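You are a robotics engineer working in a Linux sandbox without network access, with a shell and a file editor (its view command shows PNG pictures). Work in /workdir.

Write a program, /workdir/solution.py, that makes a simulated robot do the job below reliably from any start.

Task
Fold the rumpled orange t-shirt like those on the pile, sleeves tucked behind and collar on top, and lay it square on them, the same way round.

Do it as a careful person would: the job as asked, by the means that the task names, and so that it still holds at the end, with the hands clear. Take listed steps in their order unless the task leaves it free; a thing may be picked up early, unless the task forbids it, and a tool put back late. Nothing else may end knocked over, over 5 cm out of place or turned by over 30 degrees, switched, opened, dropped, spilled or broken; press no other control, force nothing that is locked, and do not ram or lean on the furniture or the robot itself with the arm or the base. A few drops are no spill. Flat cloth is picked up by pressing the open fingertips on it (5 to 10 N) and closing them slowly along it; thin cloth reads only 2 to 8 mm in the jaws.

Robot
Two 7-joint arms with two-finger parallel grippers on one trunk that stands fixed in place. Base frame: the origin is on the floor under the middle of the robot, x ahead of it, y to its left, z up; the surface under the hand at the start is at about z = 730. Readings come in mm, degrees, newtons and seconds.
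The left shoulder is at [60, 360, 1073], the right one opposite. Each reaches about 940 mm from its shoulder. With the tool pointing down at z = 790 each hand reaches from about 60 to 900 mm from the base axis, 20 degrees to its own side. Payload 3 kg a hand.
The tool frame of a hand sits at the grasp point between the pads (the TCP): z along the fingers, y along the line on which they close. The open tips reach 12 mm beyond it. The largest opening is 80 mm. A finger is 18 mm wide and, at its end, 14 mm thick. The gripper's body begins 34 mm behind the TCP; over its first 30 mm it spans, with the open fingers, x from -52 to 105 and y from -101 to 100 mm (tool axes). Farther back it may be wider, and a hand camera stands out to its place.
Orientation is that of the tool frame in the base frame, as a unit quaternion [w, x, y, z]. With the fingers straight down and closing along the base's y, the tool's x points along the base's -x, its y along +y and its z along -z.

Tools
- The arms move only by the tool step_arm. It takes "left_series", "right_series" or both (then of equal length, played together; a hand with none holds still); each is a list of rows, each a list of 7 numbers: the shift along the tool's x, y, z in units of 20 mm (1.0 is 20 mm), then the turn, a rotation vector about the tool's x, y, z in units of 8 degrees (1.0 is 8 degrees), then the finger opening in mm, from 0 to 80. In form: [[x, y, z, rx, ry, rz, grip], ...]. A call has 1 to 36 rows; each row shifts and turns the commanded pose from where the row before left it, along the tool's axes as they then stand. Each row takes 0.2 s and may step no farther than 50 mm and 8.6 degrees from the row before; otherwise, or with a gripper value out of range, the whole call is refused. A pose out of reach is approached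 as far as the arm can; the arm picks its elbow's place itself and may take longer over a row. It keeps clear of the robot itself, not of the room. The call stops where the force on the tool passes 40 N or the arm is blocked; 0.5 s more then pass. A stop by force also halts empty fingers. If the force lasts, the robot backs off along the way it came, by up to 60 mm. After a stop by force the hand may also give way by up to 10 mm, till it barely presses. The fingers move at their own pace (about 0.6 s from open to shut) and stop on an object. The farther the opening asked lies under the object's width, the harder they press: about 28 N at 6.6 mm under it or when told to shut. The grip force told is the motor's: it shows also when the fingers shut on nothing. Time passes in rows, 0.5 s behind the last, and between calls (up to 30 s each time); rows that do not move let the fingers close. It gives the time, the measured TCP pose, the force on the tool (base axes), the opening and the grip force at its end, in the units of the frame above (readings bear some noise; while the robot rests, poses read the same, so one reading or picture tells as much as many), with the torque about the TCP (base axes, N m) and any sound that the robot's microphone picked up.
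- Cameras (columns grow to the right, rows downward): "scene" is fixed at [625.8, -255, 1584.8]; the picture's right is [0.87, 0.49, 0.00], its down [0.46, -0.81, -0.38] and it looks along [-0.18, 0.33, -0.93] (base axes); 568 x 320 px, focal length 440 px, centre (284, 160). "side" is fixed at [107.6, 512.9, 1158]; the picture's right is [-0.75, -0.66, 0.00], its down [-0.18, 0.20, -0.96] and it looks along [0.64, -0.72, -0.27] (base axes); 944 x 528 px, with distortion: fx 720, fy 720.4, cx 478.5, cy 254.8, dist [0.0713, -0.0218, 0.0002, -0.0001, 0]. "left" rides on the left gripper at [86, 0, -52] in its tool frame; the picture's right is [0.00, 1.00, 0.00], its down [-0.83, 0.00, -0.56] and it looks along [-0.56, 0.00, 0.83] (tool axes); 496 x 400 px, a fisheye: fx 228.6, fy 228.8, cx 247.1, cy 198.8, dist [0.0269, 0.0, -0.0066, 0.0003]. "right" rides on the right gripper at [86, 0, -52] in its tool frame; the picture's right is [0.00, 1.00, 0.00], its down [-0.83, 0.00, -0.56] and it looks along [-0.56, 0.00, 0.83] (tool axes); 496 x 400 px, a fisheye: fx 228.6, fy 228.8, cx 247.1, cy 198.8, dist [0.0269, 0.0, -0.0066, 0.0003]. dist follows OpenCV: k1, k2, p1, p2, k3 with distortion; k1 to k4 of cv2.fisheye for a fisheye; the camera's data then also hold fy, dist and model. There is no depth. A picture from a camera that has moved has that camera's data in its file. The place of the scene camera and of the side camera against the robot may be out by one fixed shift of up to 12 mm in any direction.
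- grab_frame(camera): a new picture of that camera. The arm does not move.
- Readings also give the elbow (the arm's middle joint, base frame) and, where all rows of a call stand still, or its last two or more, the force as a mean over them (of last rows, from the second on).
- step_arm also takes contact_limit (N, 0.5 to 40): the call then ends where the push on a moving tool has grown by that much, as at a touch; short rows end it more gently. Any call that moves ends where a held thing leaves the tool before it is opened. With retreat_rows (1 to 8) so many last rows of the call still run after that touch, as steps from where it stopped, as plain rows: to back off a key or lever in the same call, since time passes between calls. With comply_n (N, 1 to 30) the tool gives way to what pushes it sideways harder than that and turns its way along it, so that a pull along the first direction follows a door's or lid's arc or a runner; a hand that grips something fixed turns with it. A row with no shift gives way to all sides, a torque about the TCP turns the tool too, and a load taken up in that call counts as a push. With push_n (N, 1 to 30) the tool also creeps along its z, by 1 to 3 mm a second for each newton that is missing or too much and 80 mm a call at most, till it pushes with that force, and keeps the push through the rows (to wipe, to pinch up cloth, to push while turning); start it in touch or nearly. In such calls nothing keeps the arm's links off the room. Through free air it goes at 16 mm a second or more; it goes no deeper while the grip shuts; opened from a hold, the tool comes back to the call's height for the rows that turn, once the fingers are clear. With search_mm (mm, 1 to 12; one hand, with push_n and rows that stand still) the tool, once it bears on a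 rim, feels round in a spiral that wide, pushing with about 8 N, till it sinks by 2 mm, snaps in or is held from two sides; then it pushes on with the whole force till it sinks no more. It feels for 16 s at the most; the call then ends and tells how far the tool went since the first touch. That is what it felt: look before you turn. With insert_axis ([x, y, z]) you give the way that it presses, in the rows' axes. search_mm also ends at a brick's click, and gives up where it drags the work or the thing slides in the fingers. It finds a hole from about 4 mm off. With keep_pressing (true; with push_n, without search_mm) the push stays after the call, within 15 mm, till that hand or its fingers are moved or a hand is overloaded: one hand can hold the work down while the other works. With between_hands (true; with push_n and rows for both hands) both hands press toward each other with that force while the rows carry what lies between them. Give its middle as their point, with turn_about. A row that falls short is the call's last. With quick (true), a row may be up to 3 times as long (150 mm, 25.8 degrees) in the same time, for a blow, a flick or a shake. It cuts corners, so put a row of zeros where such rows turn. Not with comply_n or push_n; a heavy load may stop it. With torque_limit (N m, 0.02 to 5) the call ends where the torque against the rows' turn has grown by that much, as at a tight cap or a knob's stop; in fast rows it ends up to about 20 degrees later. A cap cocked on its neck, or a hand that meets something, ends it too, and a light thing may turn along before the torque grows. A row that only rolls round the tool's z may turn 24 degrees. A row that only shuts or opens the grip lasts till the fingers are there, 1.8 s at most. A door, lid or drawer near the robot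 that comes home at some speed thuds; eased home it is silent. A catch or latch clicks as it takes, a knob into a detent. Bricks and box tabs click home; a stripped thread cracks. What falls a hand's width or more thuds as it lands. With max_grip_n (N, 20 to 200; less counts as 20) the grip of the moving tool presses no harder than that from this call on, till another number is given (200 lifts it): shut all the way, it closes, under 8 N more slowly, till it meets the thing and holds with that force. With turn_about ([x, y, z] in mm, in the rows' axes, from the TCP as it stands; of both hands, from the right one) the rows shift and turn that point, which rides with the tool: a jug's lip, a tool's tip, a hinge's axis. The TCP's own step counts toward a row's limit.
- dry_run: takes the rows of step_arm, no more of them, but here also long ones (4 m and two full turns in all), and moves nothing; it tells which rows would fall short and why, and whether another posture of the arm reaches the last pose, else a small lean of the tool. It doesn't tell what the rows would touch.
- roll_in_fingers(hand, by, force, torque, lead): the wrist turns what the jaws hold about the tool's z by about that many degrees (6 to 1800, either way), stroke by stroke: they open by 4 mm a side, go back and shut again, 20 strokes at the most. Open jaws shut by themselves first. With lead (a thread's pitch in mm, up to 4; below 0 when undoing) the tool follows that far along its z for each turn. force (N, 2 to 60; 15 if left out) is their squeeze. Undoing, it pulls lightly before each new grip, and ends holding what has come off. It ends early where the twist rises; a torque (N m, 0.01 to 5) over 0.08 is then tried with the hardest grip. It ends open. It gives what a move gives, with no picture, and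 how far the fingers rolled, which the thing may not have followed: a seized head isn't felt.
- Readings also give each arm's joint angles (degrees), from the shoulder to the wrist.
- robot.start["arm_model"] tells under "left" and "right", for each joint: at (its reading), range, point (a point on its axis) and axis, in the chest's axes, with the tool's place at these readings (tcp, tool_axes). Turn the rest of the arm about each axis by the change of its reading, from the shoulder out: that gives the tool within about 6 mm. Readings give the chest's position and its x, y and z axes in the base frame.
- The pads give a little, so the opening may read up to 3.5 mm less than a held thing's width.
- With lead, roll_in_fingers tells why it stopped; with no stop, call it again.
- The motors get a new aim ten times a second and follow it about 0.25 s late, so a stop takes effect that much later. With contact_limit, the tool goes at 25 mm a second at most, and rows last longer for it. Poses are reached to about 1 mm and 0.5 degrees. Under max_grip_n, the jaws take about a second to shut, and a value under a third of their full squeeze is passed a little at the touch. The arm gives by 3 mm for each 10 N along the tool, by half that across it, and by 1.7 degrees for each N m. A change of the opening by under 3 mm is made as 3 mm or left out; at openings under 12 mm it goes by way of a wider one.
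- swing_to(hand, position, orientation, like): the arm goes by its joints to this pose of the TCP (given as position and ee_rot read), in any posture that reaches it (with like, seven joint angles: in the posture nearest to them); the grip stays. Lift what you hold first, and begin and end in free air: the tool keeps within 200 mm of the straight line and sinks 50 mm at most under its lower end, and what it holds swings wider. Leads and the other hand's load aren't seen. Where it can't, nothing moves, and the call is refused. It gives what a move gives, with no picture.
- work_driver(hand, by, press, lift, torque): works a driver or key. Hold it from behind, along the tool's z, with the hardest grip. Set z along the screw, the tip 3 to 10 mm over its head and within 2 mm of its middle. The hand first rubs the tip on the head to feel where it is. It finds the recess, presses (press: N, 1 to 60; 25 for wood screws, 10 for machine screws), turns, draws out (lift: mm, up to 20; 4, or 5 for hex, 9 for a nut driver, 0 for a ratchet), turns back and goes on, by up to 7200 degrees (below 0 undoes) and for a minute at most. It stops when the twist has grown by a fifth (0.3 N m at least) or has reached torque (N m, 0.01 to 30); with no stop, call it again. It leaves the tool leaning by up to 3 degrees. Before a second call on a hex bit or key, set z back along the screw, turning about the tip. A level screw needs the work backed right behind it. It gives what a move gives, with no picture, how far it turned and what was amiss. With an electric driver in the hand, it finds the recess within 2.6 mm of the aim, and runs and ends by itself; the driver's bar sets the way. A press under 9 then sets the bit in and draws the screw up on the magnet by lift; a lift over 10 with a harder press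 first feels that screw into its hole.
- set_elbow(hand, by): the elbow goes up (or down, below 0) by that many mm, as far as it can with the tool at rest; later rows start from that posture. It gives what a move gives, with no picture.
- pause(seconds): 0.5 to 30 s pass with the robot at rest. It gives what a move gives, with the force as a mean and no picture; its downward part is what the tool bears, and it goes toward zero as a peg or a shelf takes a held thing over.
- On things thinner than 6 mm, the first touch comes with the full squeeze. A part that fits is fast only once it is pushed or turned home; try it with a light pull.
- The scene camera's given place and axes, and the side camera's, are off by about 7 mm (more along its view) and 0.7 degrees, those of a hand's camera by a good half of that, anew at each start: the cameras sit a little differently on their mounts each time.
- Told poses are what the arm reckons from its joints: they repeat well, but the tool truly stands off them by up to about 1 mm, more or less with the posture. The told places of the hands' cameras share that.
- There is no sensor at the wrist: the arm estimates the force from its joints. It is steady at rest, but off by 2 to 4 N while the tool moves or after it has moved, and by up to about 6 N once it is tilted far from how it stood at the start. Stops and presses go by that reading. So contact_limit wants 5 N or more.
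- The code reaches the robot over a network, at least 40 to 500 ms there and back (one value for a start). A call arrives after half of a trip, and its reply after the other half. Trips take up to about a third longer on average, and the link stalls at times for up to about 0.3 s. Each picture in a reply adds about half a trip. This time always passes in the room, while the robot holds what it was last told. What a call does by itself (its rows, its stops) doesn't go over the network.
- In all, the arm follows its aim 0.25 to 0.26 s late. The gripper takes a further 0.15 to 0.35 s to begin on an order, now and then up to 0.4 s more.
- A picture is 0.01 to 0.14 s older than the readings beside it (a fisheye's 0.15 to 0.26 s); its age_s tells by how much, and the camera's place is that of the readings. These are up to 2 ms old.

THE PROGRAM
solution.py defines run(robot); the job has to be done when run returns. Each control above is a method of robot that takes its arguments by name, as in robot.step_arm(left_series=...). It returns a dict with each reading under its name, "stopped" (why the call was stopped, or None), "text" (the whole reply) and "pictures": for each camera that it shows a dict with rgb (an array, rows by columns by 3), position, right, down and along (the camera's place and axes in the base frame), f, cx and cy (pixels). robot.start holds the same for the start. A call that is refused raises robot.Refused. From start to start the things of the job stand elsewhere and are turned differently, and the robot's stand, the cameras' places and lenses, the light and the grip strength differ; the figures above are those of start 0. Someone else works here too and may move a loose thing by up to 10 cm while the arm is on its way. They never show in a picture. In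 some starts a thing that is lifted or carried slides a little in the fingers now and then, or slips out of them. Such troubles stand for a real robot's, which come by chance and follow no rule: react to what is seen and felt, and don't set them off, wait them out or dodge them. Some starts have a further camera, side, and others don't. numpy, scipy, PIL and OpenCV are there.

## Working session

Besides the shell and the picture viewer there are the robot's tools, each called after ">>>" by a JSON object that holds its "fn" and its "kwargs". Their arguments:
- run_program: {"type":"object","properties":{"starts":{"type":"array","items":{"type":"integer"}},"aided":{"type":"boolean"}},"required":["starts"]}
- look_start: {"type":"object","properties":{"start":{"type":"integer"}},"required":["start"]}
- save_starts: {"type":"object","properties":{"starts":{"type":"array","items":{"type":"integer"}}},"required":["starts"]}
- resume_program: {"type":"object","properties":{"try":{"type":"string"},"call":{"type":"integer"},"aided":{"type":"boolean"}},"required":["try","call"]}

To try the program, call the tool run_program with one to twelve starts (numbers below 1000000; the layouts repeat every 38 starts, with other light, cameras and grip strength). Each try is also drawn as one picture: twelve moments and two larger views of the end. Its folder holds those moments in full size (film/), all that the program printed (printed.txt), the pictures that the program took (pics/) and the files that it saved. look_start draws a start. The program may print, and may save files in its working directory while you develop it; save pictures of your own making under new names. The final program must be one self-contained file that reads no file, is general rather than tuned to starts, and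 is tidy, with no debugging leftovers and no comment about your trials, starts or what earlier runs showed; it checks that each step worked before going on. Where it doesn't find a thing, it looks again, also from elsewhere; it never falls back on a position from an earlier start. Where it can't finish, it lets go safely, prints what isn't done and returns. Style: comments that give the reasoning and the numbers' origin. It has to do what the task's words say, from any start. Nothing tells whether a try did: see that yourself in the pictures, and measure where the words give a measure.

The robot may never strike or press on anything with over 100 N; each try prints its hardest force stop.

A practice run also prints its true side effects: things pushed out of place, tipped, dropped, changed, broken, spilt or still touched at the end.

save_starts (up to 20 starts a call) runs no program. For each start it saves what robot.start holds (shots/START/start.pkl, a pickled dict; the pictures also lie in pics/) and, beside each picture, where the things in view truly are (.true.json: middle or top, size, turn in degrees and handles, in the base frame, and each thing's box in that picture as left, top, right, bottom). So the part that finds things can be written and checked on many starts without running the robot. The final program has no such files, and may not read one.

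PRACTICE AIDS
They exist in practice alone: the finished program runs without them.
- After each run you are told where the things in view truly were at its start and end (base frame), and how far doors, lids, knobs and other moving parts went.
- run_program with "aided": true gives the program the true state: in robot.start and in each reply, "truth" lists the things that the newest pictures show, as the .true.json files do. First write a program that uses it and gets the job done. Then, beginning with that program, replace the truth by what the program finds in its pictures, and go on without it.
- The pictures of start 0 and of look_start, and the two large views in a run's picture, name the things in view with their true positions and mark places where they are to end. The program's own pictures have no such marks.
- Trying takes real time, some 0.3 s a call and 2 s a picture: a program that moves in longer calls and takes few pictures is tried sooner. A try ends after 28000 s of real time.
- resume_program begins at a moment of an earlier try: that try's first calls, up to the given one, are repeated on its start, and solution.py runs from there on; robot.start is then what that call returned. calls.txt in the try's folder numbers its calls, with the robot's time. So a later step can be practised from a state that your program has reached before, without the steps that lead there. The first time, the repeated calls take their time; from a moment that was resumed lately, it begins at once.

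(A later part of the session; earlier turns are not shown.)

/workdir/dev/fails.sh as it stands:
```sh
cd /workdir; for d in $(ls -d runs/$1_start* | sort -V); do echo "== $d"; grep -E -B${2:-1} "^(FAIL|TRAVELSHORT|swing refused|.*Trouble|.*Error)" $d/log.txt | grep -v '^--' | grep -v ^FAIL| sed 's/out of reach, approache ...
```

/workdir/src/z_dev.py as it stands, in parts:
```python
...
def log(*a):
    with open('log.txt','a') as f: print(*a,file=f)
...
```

>>> {"fn": "run_program", "kwargs": {"starts": [0,1,2,3,6,7,10,11,13,16,26,28], "aided": true}}

```text
start 0: the program ran to its end; ended at 357 s after 152 calls; force stops 0; side effects: none; picture: runs/015_start0/film.png
truly, at the start (base frame, mm): orange t-shirt middle [641.0, -54.0, 756.0], its own corners (two of the hem, then the upper outer ends) [[585.0, -73.0, 736.0], [614.0, -28.0, 732.0], [649.0, -88.0, 731.0], [650.0, 91.0, 737.0]], the middle of its top edge [684.0, -19.0, 732.0], 20% lying open; folded orange t-shirt middle [686.0, -355.0, 761.0], turned -89.0 degrees; folded orange t-shirt middle [684.0, -363.0, 740.0], turned -92.0 degrees
truly, at the end (base frame, mm): orange t-shirt middle [681.0, -344.0, 783.0], its own corners (two of the hem, then the upper outer ends) [[749.0, -235.0, 752.0], [757.0, -432.0, 777.0], [725.0, -335.0, 777.0], [755.0, -317.0, 775.0]], the middle of its top edge [803.0, -343.0, 760.0], 31% lying open; folded orange t-shirt middle [676.0, -351.0, 761.0], turned -86.0 degrees; folded orange t-shirt middle [685.0, -353.0, 740.0], turned -88.0 degrees

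start 1: the program ran to its end; ended at 318 s after 129 calls; force stops 0; side effects: none; picture: runs/015_start1/film.png
truly, at the start (base frame, mm): orange t-shirt middle [646.0, -4.0, 756.0], its own corners (two of the hem, then the upper outer ends) [[600.0, -43.0, 736.0], [611.0, 10.0, 732.0], [665.0, -33.0, 731.0], [600.0, 134.0, 737.0]], the middle of its top edge [672.0, 44.0, 732.0], 20% lying open; folded orange t-shirt middle [703.0, -377.0, 761.0], turned -59.0 degrees; folded orange t-shirt middle [706.0, -384.0, 740.0], turned -62.0 degrees
truly, at the end (base frame, mm): orange t-shirt middle [734.0, -354.0, 781.0], its own corners (two of the hem, then the upper outer ends) [[710.0, -250.0, 745.0], [843.0, -406.0, 769.0], [832.0, -337.0, 762.0], [755.0, -278.0, 780.0]], the middle of its top edge [805.0, -262.0, 745.0], 33% lying open; folded orange t-shirt middle [706.0, -373.0, 761.0], turned -60.0 degrees; folded orange t-shirt middle [708.0, -375.0, 740.0], turned -62.0 degrees

start 2: the program ran to its end; ended at 284 s after 117 calls; force stops 0; side effects: shirt pile was pushed out of place; picture: runs/015_start2/film.png
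truly, at the start (base frame, mm): orange t-shirt middle [684.0, 121.0, 756.0], its own corners (two of the hem, then the upper outer ends) [[643.0, 77.0, 736.0], [648.0, 130.0, 732.0], [706.0, 94.0, 731.0], [621.0, 253.0, 737.0]], the middle of its top edge [704.0, 172.0, 732.0], 20% lying open; folded orange t-shirt middle [668.0, -204.0, 761.0], turned -118.0 degrees; folded orange t-shirt middle [662.0, -206.0, 740.0], turned -121.0 degrees
truly, at the end (base frame, mm): orange t-shirt middle [555.0, -120.0, 786.0], its own corners (two of the hem, then the upper outer ends) [[681.0, -92.0, 775.0], [597.0, -230.0, 779.0], [615.0, -117.0, 790.0], [597.0, -138.0, 784.0]], the middle of its top edge [663.0, -182.0, 773.0], 28% lying open; folded orange t-shirt middle [559.0, -141.0, 761.0], turned -120.0 degrees; folded orange t-shirt middle [559.0, -147.0, 740.0], turned -121.0 degrees
EXC Trouble('a move fell short: stopped in row 4 (right hand): the arm was blocked (forearm on something

start 3: the program ran to its end; ended at 262 s after 127 calls; force stops 0; side effects: none; picture: runs/015_start3/film.png
truly, at the start (base frame, mm): orange t-shirt middle [551.0, -83.0, 756.0], its own corners (two of the hem, then the upper outer ends) [[493.0, -95.0, 736.0], [528.0, -54.0, 732.0], [554.0, -117.0, 731.0], [578.0, 61.0, 737.0]], the middle of its top edge [598.0, -53.0, 732.0], 20% lying open; folded orange t-shirt middle [583.0, -421.0, 761.0], turned -72.0 degrees; folded orange t-shirt middle [585.0, -422.0, 740.0], turned -74.0 degrees; wash basket middle [845.0, 360.0, 795.0], turned -90.0 degrees
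truly, at the end (base frame, mm): orange t-shirt middle [569.0, -413.0, 785.0], its own corners (two of the hem, then the upper outer ends) [[597.0, -276.0, 740.0], [667.0, -467.0, 773.0], [615.0, -359.0, 791.0], [597.0, -368.0, 788.0]], the middle of its top edge [691.0, -369.0, 771.0], 29% lying open; folded orange t-shirt middle [580.0, -416.0, 761.0], turned -70.0 degrees; folded orange t-shirt middle [583.0, -413.0, 740.0], turned -72.0 degrees

start 6: the program ran to its end; ended at 319 s after 131 calls; force stops 0; side effects: none; picture: runs/015_start6/film.png
truly, at the start (base frame, mm): orange t-shirt middle [441.0, -205.0, 756.0], its own corners (two of the hem, then the upper outer ends) [[393.0, -241.0, 736.0], [407.0, -189.0, 732.0], [458.0, -235.0, 731.0], [403.0, -63.0, 737.0]], the middle of its top edge [470.0, -158.0, 732.0], 21% lying open; folded orange t-shirt middle [484.0, -540.0, 761.0], turned -80.0 degrees; folded orange t-shirt middle [486.0, -541.0, 740.0], turned -83.0 degrees
truly, at the end (base frame, mm): orange t-shirt middle [488.0, -522.0, 784.0], its own corners (two of the hem, then the upper outer ends) [[558.0, -415.0, 765.0], [569.0, -594.0, 781.0], [531.0, -497.0, 792.0], [541.0, -440.0, 785.0]], the middle of its top edge [610.0, -526.0, 758.0], 31% lying open; folded orange t-shirt middle [479.0, -533.0, 761.0], turned -83.0 degrees; folded orange t-shirt middle [483.0, -533.0, 740.0], turned -85.0 degrees

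start 7: the program ran to its end; ended at 287 s after 134 calls; force stops 1, the hardest at 40 N; side effects: shirt pile was pushed out of place; picture: runs/015_start7/film.png
truly, at the start (base frame, mm): orange t-shirt middle [606.0, -45.0, 756.0], its own corners (two of the hem, then the upper outer ends) [[546.0, -48.0, 736.0], [587.0, -13.0, 732.0], [603.0, -80.0, 731.0], [654.0, 93.0, 737.0]], the middle of its top edge [656.0, -23.0, 732.0], 20% lying open; folded orange t-shirt middle [614.0, -321.0, 761.0], turned -121.0 degrees; folded orange t-shirt middle [609.0, -323.0, 740.0], turned -123.0 degrees
truly, at the end (base frame, mm): orange t-shirt middle [560.0, -267.0, 786.0], its own corners (two of the hem, then the upper outer ends) [[653.0, -199.0, 742.0], [562.0, -338.0, 775.0], [624.0, -288.0, 793.0], [632.0, -267.0, 772.0]], the middle of its top edge [674.0, -328.0, 735.0], 31% lying open; folded orange t-shirt middle [531.0, -264.0, 761.0], turned -120.0 degrees; folded orange t-shirt middle [533.0, -264.0, 740.0], turned -121.0 degrees
EXC Trouble('a move fell short: stopped in row 7 (right hand): the force on the tool passed its limit at

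start 10: the program ran to its end; ended at 352 s after 157 calls; force stops 0; side effects: none; picture: runs/015_start10/film.png
truly, at the start (base frame, mm): orange t-shirt middle [430.0, 43.0, 756.0], its own corners (two of the hem, then the upper outer ends) [[376.0, 18.0, 736.0], [400.0, 66.0, 732.0], [441.0, 10.0, 731.0], [422.0, 189.0, 737.0]], the middle of its top edge [468.0, 83.0, 732.0], 21% lying open; folded orange t-shirt middle [381.0, -311.0, 761.0], turned -93.0 degrees; wash basket middle [745.0, 560.0, 795.0], turned -90.0 degrees; folded orange t-shirt middle [378.0, -322.0, 740.0], turned -96.0 degrees
truly, at the end (base frame, mm): orange t-shirt middle [367.0, -304.0, 784.0], its own corners (two of the hem, then the upper outer ends) [[439.0, -218.0, 780.0], [429.0, -386.0, 773.0], [431.0, -268.0, 777.0], [413.0, -295.0, 777.0]], the middle of its top edge [509.0, -294.0, 757.0], 30% lying open; folded orange t-shirt middle [366.0, -303.0, 761.0], turned -92.0 degrees; folded orange t-shirt middle [370.0, -311.0, 740.0], turned -93.0 degrees

start 11: the program ran to its end; ended at 317 s after 143 calls; force stops 1, the hardest at 40 N; side effects: none; picture: runs/015_start11/film.png
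truly, at the start (base frame, mm): orange t-shirt middle [741.0, 81.0, 756.0], its own corners (two of the hem, then the upper outer ends) [[696.0, 42.0, 736.0], [706.0, 94.0, 732.0], [761.0, 52.0, 731.0], [693.0, 219.0, 737.0]], the middle of its top edge [767.0, 130.0, 732.0], 20% lying open; folded orange t-shirt middle [801.0, -301.0, 761.0], turned -118.0 degrees; folded orange t-shirt middle [795.0, -303.0, 740.0], turned -121.0 degrees
truly, at the end (base frame, mm): orange t-shirt middle [756.0, -275.0, 786.0], its own corners (two of the hem, then the upper outer ends) [[880.0, -205.0, 747.0], [791.0, -371.0, 774.0], [823.0, -284.0, 787.0], [802.0, -296.0, 788.0]], the middle of its top edge [869.0, -343.0, 763.0], 30% lying open; folded orange t-shirt middle [753.0, -276.0, 761.0], turned -122.0 degrees; folded orange t-shirt middle [757.0, -278.0, 740.0], turned -122.0 degrees
EXC Trouble('a move fell short: stopped in row 23 (right hand): the force on the tool passed its limit a

start 13: the program ran to its end; ended at 310 s after 137 calls; force stops 0; side effects: none; picture: runs/015_start13/film.png
truly, at the start (base frame, mm): orange t-shirt middle [615.0, -205.0, 756.0], its own corners (two of the hem, then the upper outer ends) [[558.0, -219.0, 736.0], [591.0, -177.0, 732.0], [620.0, -239.0, 731.0], [635.0, -60.0, 737.0]], the middle of its top edge [661.0, -173.0, 732.0], 20% lying open; folded orange t-shirt middle [650.0, -586.0, 761.0], turned -74.0 degrees; folded orange t-shirt middle [652.0, -588.0, 740.0], turned -77.0 degrees
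truly, at the end (base frame, mm): orange t-shirt middle [666.0, -564.0, 786.0], its own corners (two of the hem, then the upper outer ends) [[685.0, -447.0, 739.0], [724.0, -638.0, 778.0], [721.0, -522.0, 784.0], [713.0, -540.0, 773.0]], the middle of its top edge [776.0, -515.0, 739.0], 29% lying open; folded orange t-shirt middle [655.0, -579.0, 761.0], turned -73.0 degrees; folded orange t-shirt middle [658.0, -573.0, 740.0], turned -76.0 degrees

start 16: the program ran to its end; ended at 189 s after 75 calls; force stops 0; side effects: none; picture: runs/015_start16/film.png
truly, at the start (base frame, mm): orange t-shirt middle [721.0, -154.0, 756.0], its own corners (two of the hem, then the upper outer ends) [[661.0, -153.0, 736.0], [704.0, -121.0, 732.0], [716.0, -189.0, 731.0], [779.0, -20.0, 737.0]], the middle of its top edge [773.0, -136.0, 732.0], 20% lying open; folded orange t-shirt middle [568.0, -424.0, 761.0], turned -89.0 degrees; folded orange t-shirt middle [566.0, -433.0, 740.0], turned -92.0 degrees
truly, at the end (base frame, mm): orange t-shirt middle [518.0, 60.0, 738.0], its own corners (two of the hem, then the upper outer ends) [[582.0, -191.0, 740.0], [481.0, -184.0, 736.0], [557.0, 183.0, 746.0], [518.0, 177.0, 756.0]], the middle of its top edge [531.0, 276.0, 732.0], 51% lying open; folded orange t-shirt middle [568.0, -424.0, 761.0], turned -89.0 degrees; folded orange t-shirt middle [566.0, -433.0, 740.0], turned -92.0 degrees
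EXC Trouble('a move fell short: out of reach')

start 26: the program ran to its end; ended at 281 s after 125 calls; force stops 0; side effects: none; picture: runs/015_start26/film.png
truly, at the start (base frame, mm): orange t-shirt middle [557.0, 51.0, 756.0], its own corners (two of the hem, then the upper outer ends) [[499.0, 35.0, 736.0], [531.0, 79.0, 732.0], [562.0, 17.0, 731.0], [573.0, 197.0, 737.0]], the middle of its top edge [601.0, 85.0, 732.0], 20% lying open; folded orange t-shirt middle [479.0, -245.0, 761.0], turned -80.0 degrees; folded orange t-shirt middle [481.0, -246.0, 740.0], turned -83.0 degrees
truly, at the end (base frame, mm): orange t-shirt middle [464.0, -241.0, 786.0], its own corners (two of the hem, then the upper outer ends) [[535.0, -148.0, 777.0], [540.0, -321.0, 776.0], [511.0, -189.0, 794.0], [510.0, -213.0, 779.0]], the middle of its top edge [598.0, -206.0, 766.0], 27% lying open; folded orange t-shirt middle [479.0, -245.0, 761.0], turned -80.0 degrees; folded orange t-shirt middle [481.0, -246.0, 740.0], turned -83.0 degrees

start 28: the program ran to its end; ended at 187 s after 81 calls; force stops 0; side effects: shirt is still touched; picture: runs/015_start28/film.png
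truly, at the start (base frame, mm): orange t-shirt middle [441.0, 58.0, 756.0], its own corners (two of the hem, then the upper outer ends) [[381.0, 55.0, 736.0], [422.0, 90.0, 732.0], [438.0, 23.0, 731.0], [490.0, 195.0, 737.0]], the middle of its top edge [491.0, 80.0, 732.0], 20% lying open; folded orange t-shirt middle [391.0, -209.0, 761.0], turned -102.0 degrees; folded orange t-shirt middle [388.0, -221.0, 740.0], turned -105.0 degrees
truly, at the end (base frame, mm): orange t-shirt middle [334.0, 270.0, 760.0], its own corners (two of the hem, then the upper outer ends) [[398.0, 324.0, 879.0], [266.0, 310.0, 852.0], [370.0, 317.0, 741.0], [368.0, 300.0, 747.0]], the middle of its top edge [349.0, 399.0, 732.0], 26% lying open; wash basket middle [745.0, 560.0, 795.0], turned -90.0 degrees
EXC Trouble('a move fell short: stopped in row 19 (left hand): the arm was blocked (arm near the other a
```

```bash
cd /workdir && sh dev/fails.sh 015 1 3
```

```text
== runs/015_start0
#70 [991s t=179.1] swin 0 {'hand': 'left'} | l [547,-94,950] q[-12,52,66,96,-34,62,-119] 
swing refused it found no way there; nothing moved
#77 [1002s t=188.8] swin 0 {'hand': 'left'} | l [548,-94,950] q[38,28,1,97,19,58,-150] 
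near 337 pile [ 684. -353.] 1.1 left -243 basket 292 yc 33 xn 367;PERFORM half_fold 34 {(1,1): 3,(0.5,1): 3,(1,0.5): 3,(0,1): 3,(0.5,0.5): 3,(1,0): inf};shove -41 160 right 0 [ 803. -457.  747.];return 122 -112 2.9;shove 90 112 right 0 [ 545. -108.  747.];return 128 3 -1.3;shove 180 128 right 0 [ 396. -357.  747.];return 8 -2 6;
== runs/015_start1
near 441 pile [ 704. -382.] 30.3 left -227 basket 342 yc 124 xn 471;shove -90 200 right 0 [ 786. -495.  747.];return -11 -200 4.7;shove 90 200 right 0 [517. -89. 747.];return -4 4 -0.4;
== runs/015_start2
  File "solution.py", line 196, in _play
    raise Trouble("a move fell short: %s" % (self.now["stopped"] or "out of reach"))
<run_path>.Trouble: a move fell short: stopped in row 4 (right hand): the arm was blocked (forearm on something outside); the commanded pose is now the measured one
near 431 pile [ 676. -195.] -29 left -42 basket 600 yc 234 xn 461;shove 0 120 right 0 [ 802. -275.  747.];
== runs/015_start3
#70 [949s t=159.1] swin 0 {'hand': 'left'} | l [528,-109,950] q[-15,58,72,97,-41,63,-109] 
swing refused it found no way there; nothing moved
#99 [1109s t=215.1] swin 0 {'hand': 'left'} | l [512,122,950] q[-57,51,86,127,-39,61,-122] 
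near 285 pile [ 584. -419.] 18.4 left -279 basket 172 yc -3 xn 330;shove -90 120 right 0 [ 631. -554.  747.];return -2 -127 4.5;shove 90 127 right 0 [ 481. -169.  747.];return 1 -5 1.4;
== runs/015_start6
near 189 pile [ 483. -542.] 10 left -415 basket 64 yc 91 xn 237;shove -90 180 right 0 [ 511. -678.  747.];return -6 -184 2.7;shove 90 184 right 0 [ 426. -217.  747.];return 5 -4 -2.5;
== runs/015_start7
  File "solution.py", line 196, in _play
    raise Trouble("a move fell short: %s" % (self.now["stopped"] or "out of reach"))
<run_path>.Trouble: a move fell short: stopped in row 7 (right hand): the force on the tool passed its limit at 40 N 
near 389 pile [ 613. -329.] -31.2 left -173 basket 290 yc 103 xn 419;shove -41 180 right 0 [ 671. -475.  747.];return 127 -125 1.5;shove 90 125 right 0 [646. -29. 747.];return 132 4 -1.3;shove 180 132 right 0 [ 374. -173.  747.];
== runs/015_start10
near 193 pile [ 371. -313.] -3.1 left -199 basket 384 yc 77 xn 330;PERFORM half_fold 34 {(1,1): 14,(0.5,1): 14,(1,0.5): 3,(0,1): inf};shove -90 120 right 0 [ 377. -454.  747.];shove 180 80 left 1 [ 230. -194.  747.];return -99 -122 9.2;shove 0 99 right 0 [ 629. -164.  747.];return 6 -124 4.3;shove 90 124 right 0 [372. -44. 747.];return 17 -6 -4.6;
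== runs/015_start11
  File "solution.py", line 196, in _play
    raise Trouble("a move fell short: %s" % (self.now["stopped"] or "out of reach"))
<run_path>.Trouble: a move fell short: stopped in row 23 (right hand): the force on the tool passed its limit at 40 N 
near 487 pile [ 800. -304.] -28.4 left -151 basket 600 yc 192 xn 517;shove -41 140 right 16 [ 860. -449.  747.];shove 0 160 right 53 [ 895. -246.  747.];return 260 -95 -1.1;shove 90 95 left 1 [696.  33. 747.];return 266 15 -5.6;shove 180 266 right 0 [443. -78. 747.];
== runs/015_start13
#70 [965s t=171.8] swin 0 {'hand': 'left'} | l [555,-88,950] q[-13,52,66,96,-34,61,-117] 
swing refused it found no way there; nothing moved
#77 [975s t=180.2] swin 0 {'hand': 'left'} | l [554,-88,949] q[37,29,2,97,20,57,-149] 
near 335 pile [ 653. -591.] 15.2 left -455 basket 120 yc 10 xn 365;PERFORM half_fold 34 {(1,1): 3,(0.5,1): 3,(1,0.5): 3,(0,1): inf};shove -90 280 right 0 [ 692. -720.  747.];return -13 -284 3.3;shove 90 284 right 0 [ 526. -174.  747.];return -7 -5 -0.1;
== runs/015_start16
#71 [1030s t=184.3] swin 0 {'hand': 'left'} | l [609,-58,950] q[-15,53,65,94,-41,59,-119] 
swing refused it found no way there; nothing moved
  File "solution.py", line 196, in _play
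near 385 pile [ 568. -427.] 1 left -317 basket 176 yc 58 xn 415;
== runs/015_start26
near 237 pile [ 473. -245.] 9 left -120 basket 344 yc 156 xn 285;PERFORM half_fold 34 {(1,1): 2,(0.5,1): 2,(1,0.5): 26,(0,1): inf};
== runs/015_start28
  File "solution.py", line 196, in _play
    raise Trouble("a move fell short: %s" % (self.now["stopped"] or "out of reach"))
<run_path>.Trouble: a move fell short: stopped in row 19 (left hand): the arm was blocked (arm near the other arm); the commanded pose is now the measured one
near 193 pile [ 395. -212.] -12.6 left -80 basket 390 yc 196 xn 241;PERFORM half_fold 34 {(1,1): 25,(0.5,1): inf};
```

```bash
cd /workdir && python3 dev/sheet.py 015 all 'd.._end' 5 190 0.95
```

```text
(no output)
```

View /workdir/view/a.jpg

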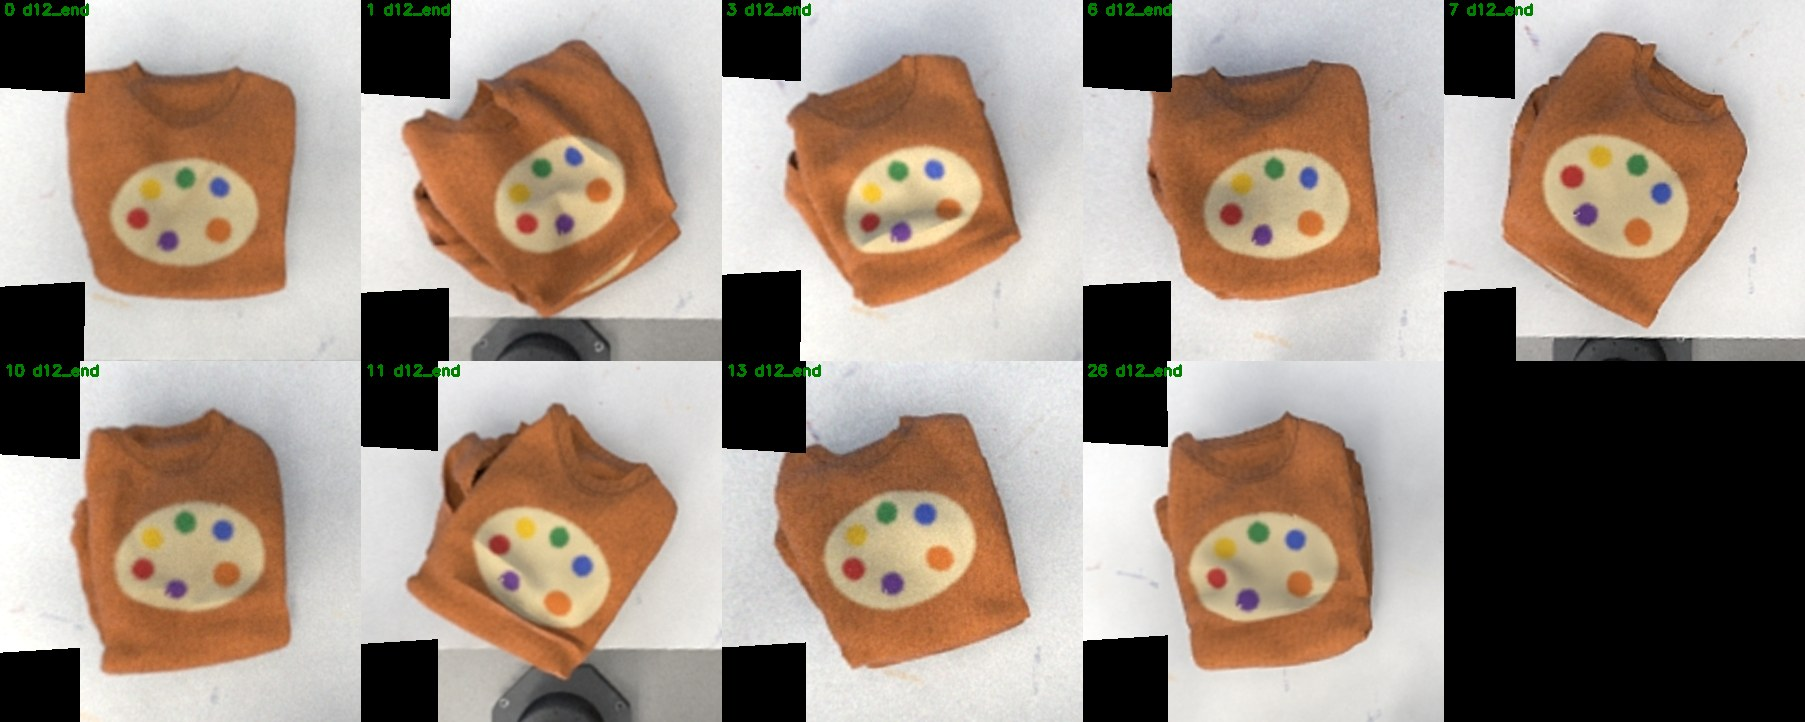

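```bash
cd /workdir && cat > dev/score.py <<'E'
"true end state in the pile's frame, from the last logged picture"
import sys,glob,re,numpy as np
def way(a): return np.array([np.cos(np.radians(a)),np.sin(np.radians(a))])
for d in sorted(glob.glob(f'/workdir/runs/{sys.argv[1]}_start*'),key=lambda d:int(d.split('start')[1])):
    L=[l for l in open(d+'/log.txt') if ' pic ' in l and 'corners' in l and ' P[' in l]
    if not L: continue
    l=L[-1]; g=lambda k:np.array(eval(re.search(r'\b'+k+r'=(\S+)',l).group(1)),float)
    P=re.findall(r'P(\[[-\d,]+\])(-?\d+)',l)[0]; o=np.array(eval(P[0])); a=float(P[1])
    f=lambda p:np.column_stack([(np.atleast_2d(p)[:,:2]-o)@way(a),(np.atleast_2d(p)[:,:2]-o)@way(a+90),np.atleast_2d(p)[:,2]-771]).round().astype(int)
    c=f(g('corners')); c=c[np.argsort(np.arctan2(c[:,1],c[:,0]))]
    print(d.split('start')[1],'corners',str(c.tolist()).replace(' ',''),'top',g('top_z')-771,'hem',str(f(g('own_corners'))[:2].tolist()).replace(' ',''),'neck',f(g('neck'))[0],g('lies_open'))
E
python3 dev/score.py 015; python3 dev/sheet.py 015 0,1,3,6,10,11 's.._(carry|placed|end)' 6 190 0.8; ls runs/015_start0 | tr '\n' ' '
```

```text
0 corners [[-109,-99,17],[102,-115,12],[122,112,9],[-100,91,2]] top 38.0 hem [[81,111,-19],[75,-86,6]] neck [127  -1 -11] 0.31
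1 corners [[-82,-104,16],[136,-121,-22],[141,96,15],[-81,92,5]] top 38.0 hem [[65,105,-26],[102,-97,-2]] neck [141  47 -26] 0.33
2 corners [[-106,-88,24],[84,-97,6],[120,82,14],[-93,114,9]] top 38.0 hem [[80,103,5],[76,-58,10]] neck [109  17   2] 0.27
3 corners [[-105,-85,24],[102,-104,6],[119,88,5],[-104,97,7]] top 39.0 hem [[64,126,-31],[64,-78,2]] neck [120   6   0] 0.29
6 corners [[-109,-91,23],[106,-113,4],[130,103,12],[-92,96,5]] top 40.0 hem [[93,107,-6],[82,-72,10]] neck [131  -9 -13] 0.31
7 corners [[-100,-99,22],[127,-89,-22],[140,108,1],[-85,83,20]] top 49.0 hem [[72,118,-29],[63,-48,4]] neck [156  18 -35] 0.31
10 corners [[-107,-98,23],[122,-94,-16],[153,62,8],[-109,93,21]] top 38.0 hem [[70,87,9],[66,-81,2]] neck [143  14 -14] 0.3
11 corners [[-103,-100,23],[115,-111,-4],[148,51,5],[-98,98,21]] top 36.0 hem [[69,129,-23],[82,-61,3]] neck [133   5  -7] 0.3
13 corners [[-103,-94,25],[123,-100,-14],[149,95,-10],[-94,96,17]] top 39.0 hem [[67,117,-32],[49,-77,7]] neck [134  26 -32] 0.29
16 corners [[175,373,-30],[120,614,-39],[-148,769,-30],[-175,262,-5]] top 12.0 hem [[25,435,-39],[-144,255,-4]] neck [ 70 646 -39] 0.64
26 corners [[-112,-84,28],[103,-87,14],[138,72,-8],[-114,87,17]] top 40.0 hem [[72,86,6],[47,-85,5]] neck [124  18  -5] 0.27
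28 corners [[35,170,-34],[-116,631,-38],[-272,563,-23],[-169,125,-30]] top -6.0 hem [[-6,158,-30],[-128,139,-34]] neck [-168  603  -39] 0.51
calls.txt d01_survey.pkl d01_survey.png d02_heap.pkl d02_heap.png d03_tail.pkl d03_tail.png d04_diag.pkl d04_diag.png d05_laid.pkl d05_laid.png d06_turned.pkl d06_turned.png d07_turned.pkl d07_turned.png d08_strip.pkl d08_strip.png d09_bundle.pkl d09_bundle.png d12_end.pkl d12_end.png film film.png log.txt pics printed.txt s10_carry_scene.jpg s10_carry_side.jpg s11_placed_scene.jpg s11_placed_side.jpg s13_end_scene.jpg s13_end_side.jpg solution.py 
```

View /workdir/view/a.jpg

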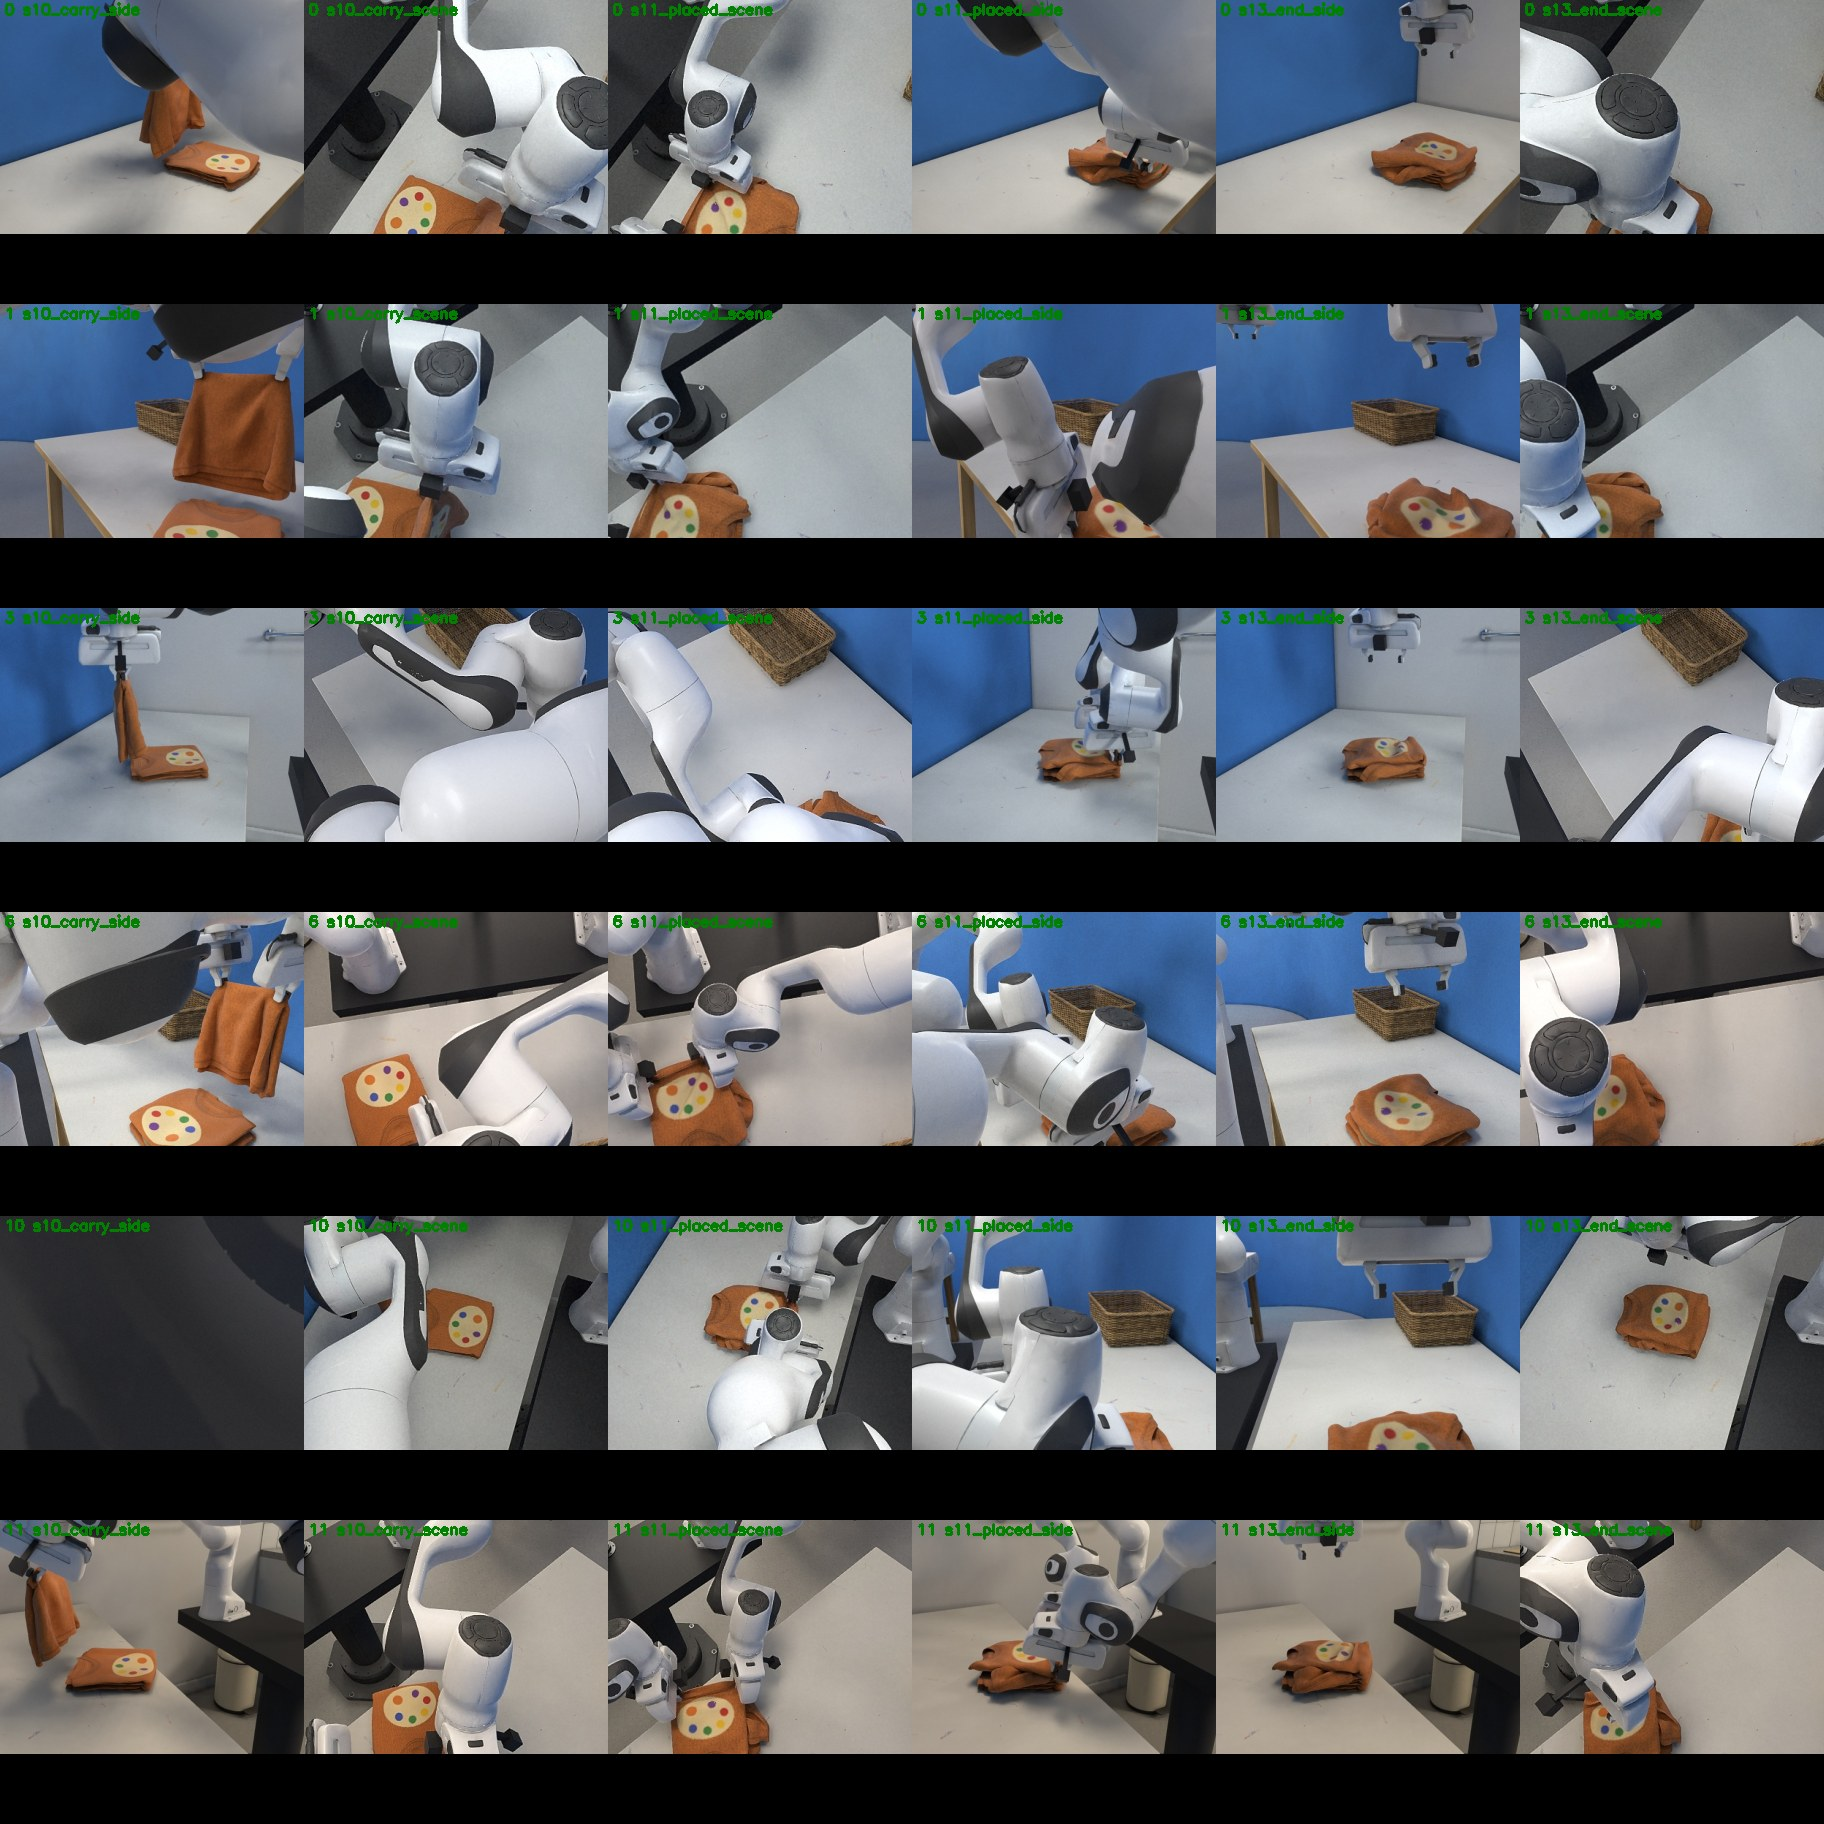

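```bash
cd /workdir && cat > dev/crop.py <<'E'
"crop.py cols files...: crops round the orange things of side/scene shots"
import sys,cv2,numpy as np
cols=int(sys.argv[1]); W,H=1800//cols,int(1800//cols*0.75); ims=[]
for f in sys.argv[2:]:
    im=cv2.imread(f); b,g,r=im.astype(float).transpose(2,0,1); m=cv2.morphologyEx(((r>1.55*g)&(g>1.25*b)&(r>50)).astype(np.uint8),cv2.MORPH_OPEN,np.ones((5,5)))
    ys,xs=np.nonzero(m)
    if len(xs)<50: continue
    cx,cy=(xs.min()+xs.max())/2,(ys.min()+ys.max())/2; k=min(W/(np.ptp(xs)+50),H/(np.ptp(ys)+50))
    o=cv2.warpAffine(im,np.array([[k,0,W/2-k*cx],[0,k,H/2-k*cy]]),(W,H),flags=cv2.INTER_CUBIC)
    cv2.putText(o,f.split('start')[1][:-4],(4,16),0,0.55,(0,200,0),2); ims.append(o)
while len(ims)%cols: ims.append(ims[0]*0)
cv2.imwrite('/workdir/view/b.jpg',np.vstack([np.hstack(ims[i:i+cols]) for i in range(0,len(ims),cols)]),[1,88])
E
r=runs/015_start; python3 dev/crop.py 4 ${r}1/s10_carry_side.jpg ${r}6/s10_carry_side.jpg ${r}3/s10_carry_side.jpg ${r}11/s10_carry_side.jpg ${r}0/s13_end_side.jpg ${r}3/s13_end_side.jpg ${r}11/s13_end_side.jpg ${r}6/s13_end_side.jpg; python3 dev/sheet.py 015 0,1,3,6,11,13 'd.._(turned|strip|bundle)' 8 270 0.42; grep -hE "^(strip|bundle|corner|near edge|hem|pinched)" runs/015_start{0,1,3,6,11,13}/log.txt | grep -v pinched | sed 's/\.0//g; s/np.float64//g; s/, /,/g' | cut -c1-150
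```

```text
near edge [-110,-110,-111,-113,-115,-119,-121,-122,-122,-124,-124]
corner [493. 168.] tip [125. 272.]
strip [-102,-98,-98,-97,-98,-93,-91] [82,81,83,84,89,96,102] widths [184,179,181,181,187,189,193]
hem {'left': (488),'right': (483)}
bundle [[-11,-96],[239,108]]
near edge [-97,-101,-104,-104,-98,-98,-101,-103,-103,-106,-106]
corner [486. 178.] tip [153. 249.]
strip [-99,-101,-105,-95,-95,-94,-95] [64,66,68,78,98,111,118] widths [163,167,173,173,193,205,213]
hem {'left': (487),'right': (466)}
bundle [[-8,-112],[234,99]]
near edge [-106,-102,-101,-99,-97,-97,-96,-96,-96,-96,-96]
corner [486. 156.] tip [138. 262.]
strip [-103,-102,-101,-98,-97,-97,-94] [78,77,78,81,92,103,112] widths [181,179,179,179,189,200,206]
hem {'left': (479),'right': (4670000000000006)}
bundle [[-9,-101],[229,99]]
near edge [-104,-105,-106,-106,-107,-107,-108,-106,-105,-105,-106]
corner [492. 182.] tip [133. 265.]
strip [-115,-115,-112,-107,-100,-93,-88] [60,66,69,78,91,106,113] widths [175,181,181,185,191,199,201]
hem {'left': (4870000000000006),'right': (480)}
bundle [[-7,-105],[239,96]]
near edge [-91,-93,-96,-99,-103,-104,-104,-105,-107,-106,-103]
corner [482. 173.] tip [128. 253.]
strip [-97,-99,-99,-101,-97,-93,-91] [74,78,80,86,100,110,118] widths [171,177,179,187,197,203,209]
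hem {'left': (475000000000001),'right': (4620000000000006)}
bundle [[-5,-93],[235,105]]
near edge [-106,-107,-107,-109,-110,-110,-110,-111,-111,-113,-114]
corner [475. 184.] tip [134. 269.]
strip [-100,-100,-97,-98,-94,-91,-90] [81,79,80,87,97,106,111] widths [181,179,177,185,191,197,201]
hem {'left': (467),'right': (459)}
bundle [[-9,-93],[228,106]]
```

View /workdir/view/b.jpg

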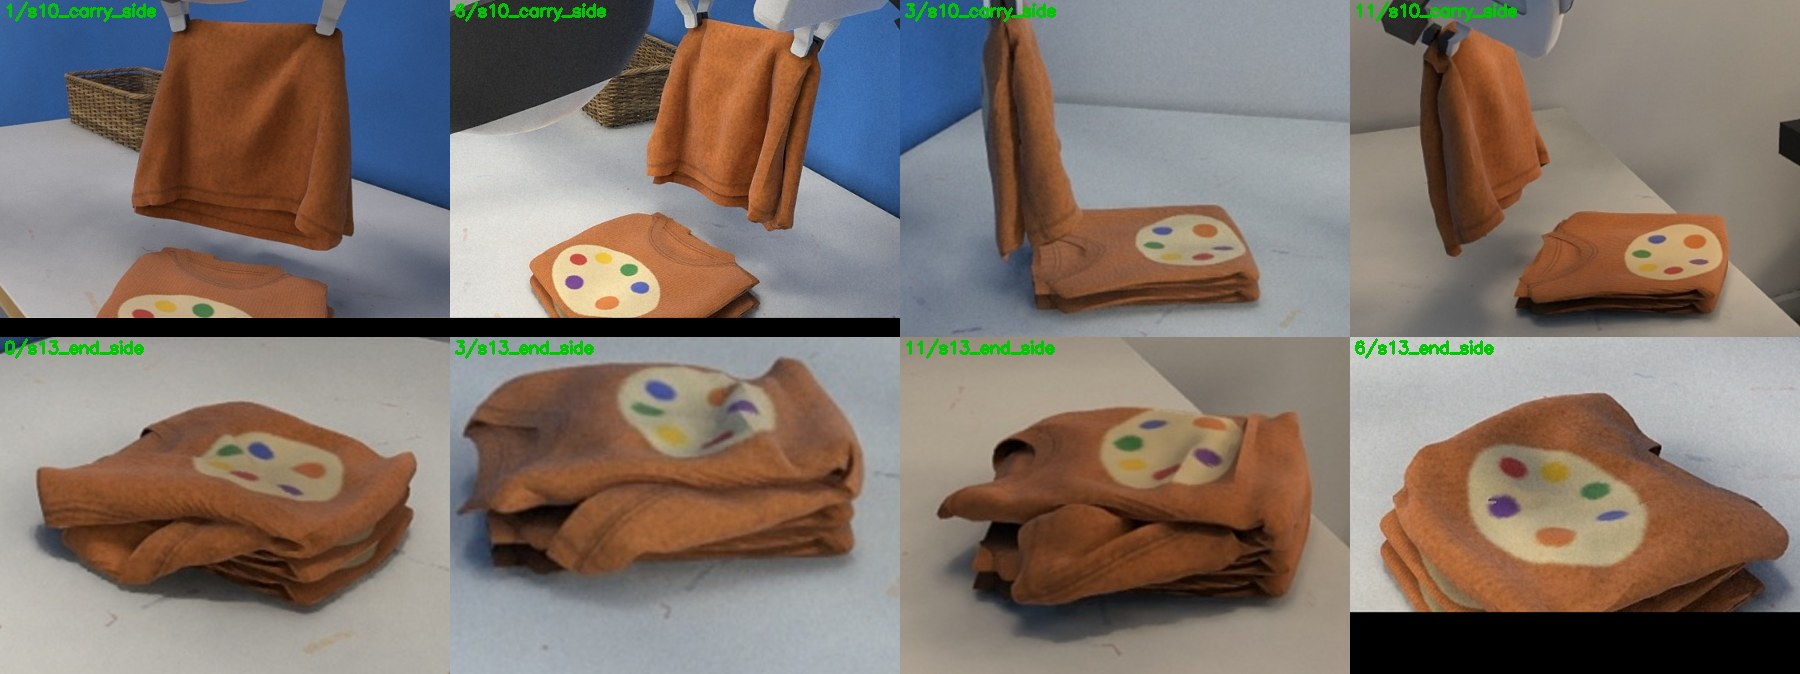

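View /workdir/view/a.jpg

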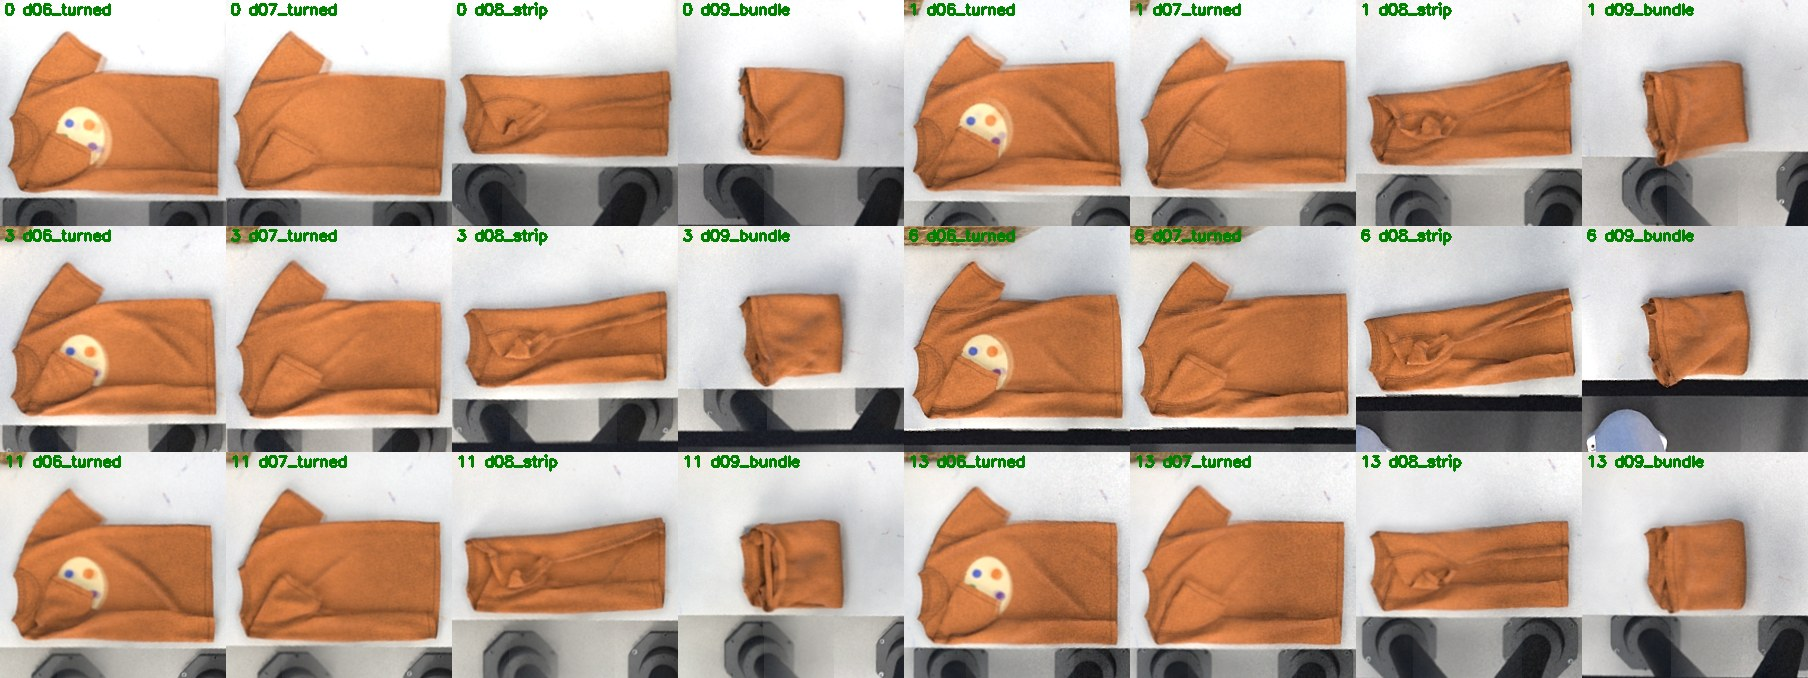

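```bash
cd /workdir && cat > dev/stages.py <<'E'
"true own corners at each overview, in the frame of the last turned lay"
import sys,re,glob,numpy as np
def way(a): return np.array([np.cos(np.radians(a)),np.sin(np.radians(a))])
for n in sys.argv[2].split(','):
    L=open(f'/workdir/runs/{sys.argv[1]}_start{n}/log.txt').read().split('\n'); last=None; out=[]
    for l in L:
        if ' pic ' in l and 'own_corners' in l: last=l
        m=re.match(r'(turned|strip|bundle)',l)
        if m:
            if m.group(1)=='turned':
                a=float(re.search(r'angle (\S+)',l).group(1)); o=np.array(re.search(r'\[(.*?)\]',l).group(1).split(),float); out=[]
            g=lambda k:np.array(eval(re.search(r'\b'+k+r'=(\S+)',last).group(1)),float)
            f=lambda p:str(np.column_stack([(np.atleast_2d(p)[:,:2]-o)@way(a),(np.atleast_2d(p)[:,:2]-o)@way(a+90),np.atleast_2d(p)[:,2]-730]).round().astype(int).tolist()).replace(' ','')
            out.append(f"{m.group(1)} {f(g('own_corners'))} neck{f(g('neck'))} top{g('top_z')-730:.0f}")
    print(n,*out,sep='\n   ')
E
python3 dev/stages.py 015 0,1,3,6,11,13; python3 dev/sheet.py 015 0,1,3,13 'd.._(strip)' 2 270 1.5
```

```text
0
   turned [[493,140,2],[481,-67,6],[99,23,11],[133,257,1]] neck[[22,7,2]] top24
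   strip [[494,40,10],[483,-54,6],[101,28,6],[131,-33,32]] neck[[25,10,2]] top38
   bundle [[27,53,5],[41,-52,20],[115,29,5],[141,-27,21]] neck[[39,10,2]] top39
1
   turned [[484,144,2],[475,-78,8],[111,60,20],[151,250,1]] neck[[18,22,2]] top28
   strip [[483,103,19],[478,-64,8],[125,40,17],[134,14,17]] neck[[21,24,2]] top39
   bundle [[25,74,20],[55,-102,18],[136,41,15],[145,14,15]] neck[[32,20,2]] top49
3
   turned [[487,161,2],[473,-53,6],[99,40,15],[120,263,2]] neck[[16,8,2]] top28
   strip [[487,92,17],[475,-40,6],[106,39,12],[130,21,20]] neck[[19,11,2]] top37
   bundle [[24,62,8],[55,-78,28],[117,40,12],[139,21,18]] neck[[30,9,2]] top53
6
   turned [[491,160,2],[484,-63,7],[111,41,15],[130,260,1]] neck[[17,8,2]] top28
   strip [[484,96,10],[486,-45,7],[115,23,12],[118,0,31]] neck[[20,-10,2]] top34
   bundle [[34,50,21],[44,-92,29],[129,25,12],[130,2,22]] neck[[34,-11,2]] top52
11
   turned [[484,140,2],[467,-60,7],[106,57,13],[124,261,3]] neck[[13,29,2]] top30
   strip [[485,91,18],[469,-46,6],[113,51,13],[109,1,36]] neck[[15,28,2]] top45
   bundle [[73,81,20],[95,-60,27],[163,53,13],[155,0,17]] neck[[65,27,2]] top56
13
   turned [[479,155,2],[466,-63,7],[90,36,14],[113,260,1]] neck[[8,14,2]] top28
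   strip [[477,45,10],[471,-49,7],[99,36,14],[120,-12,16]] neck[[10,17,2]] top38
   bundle [[35,42,8],[57,-67,21],[110,41,12],[133,-4,15]] neck[[21,20,2]] top43
```

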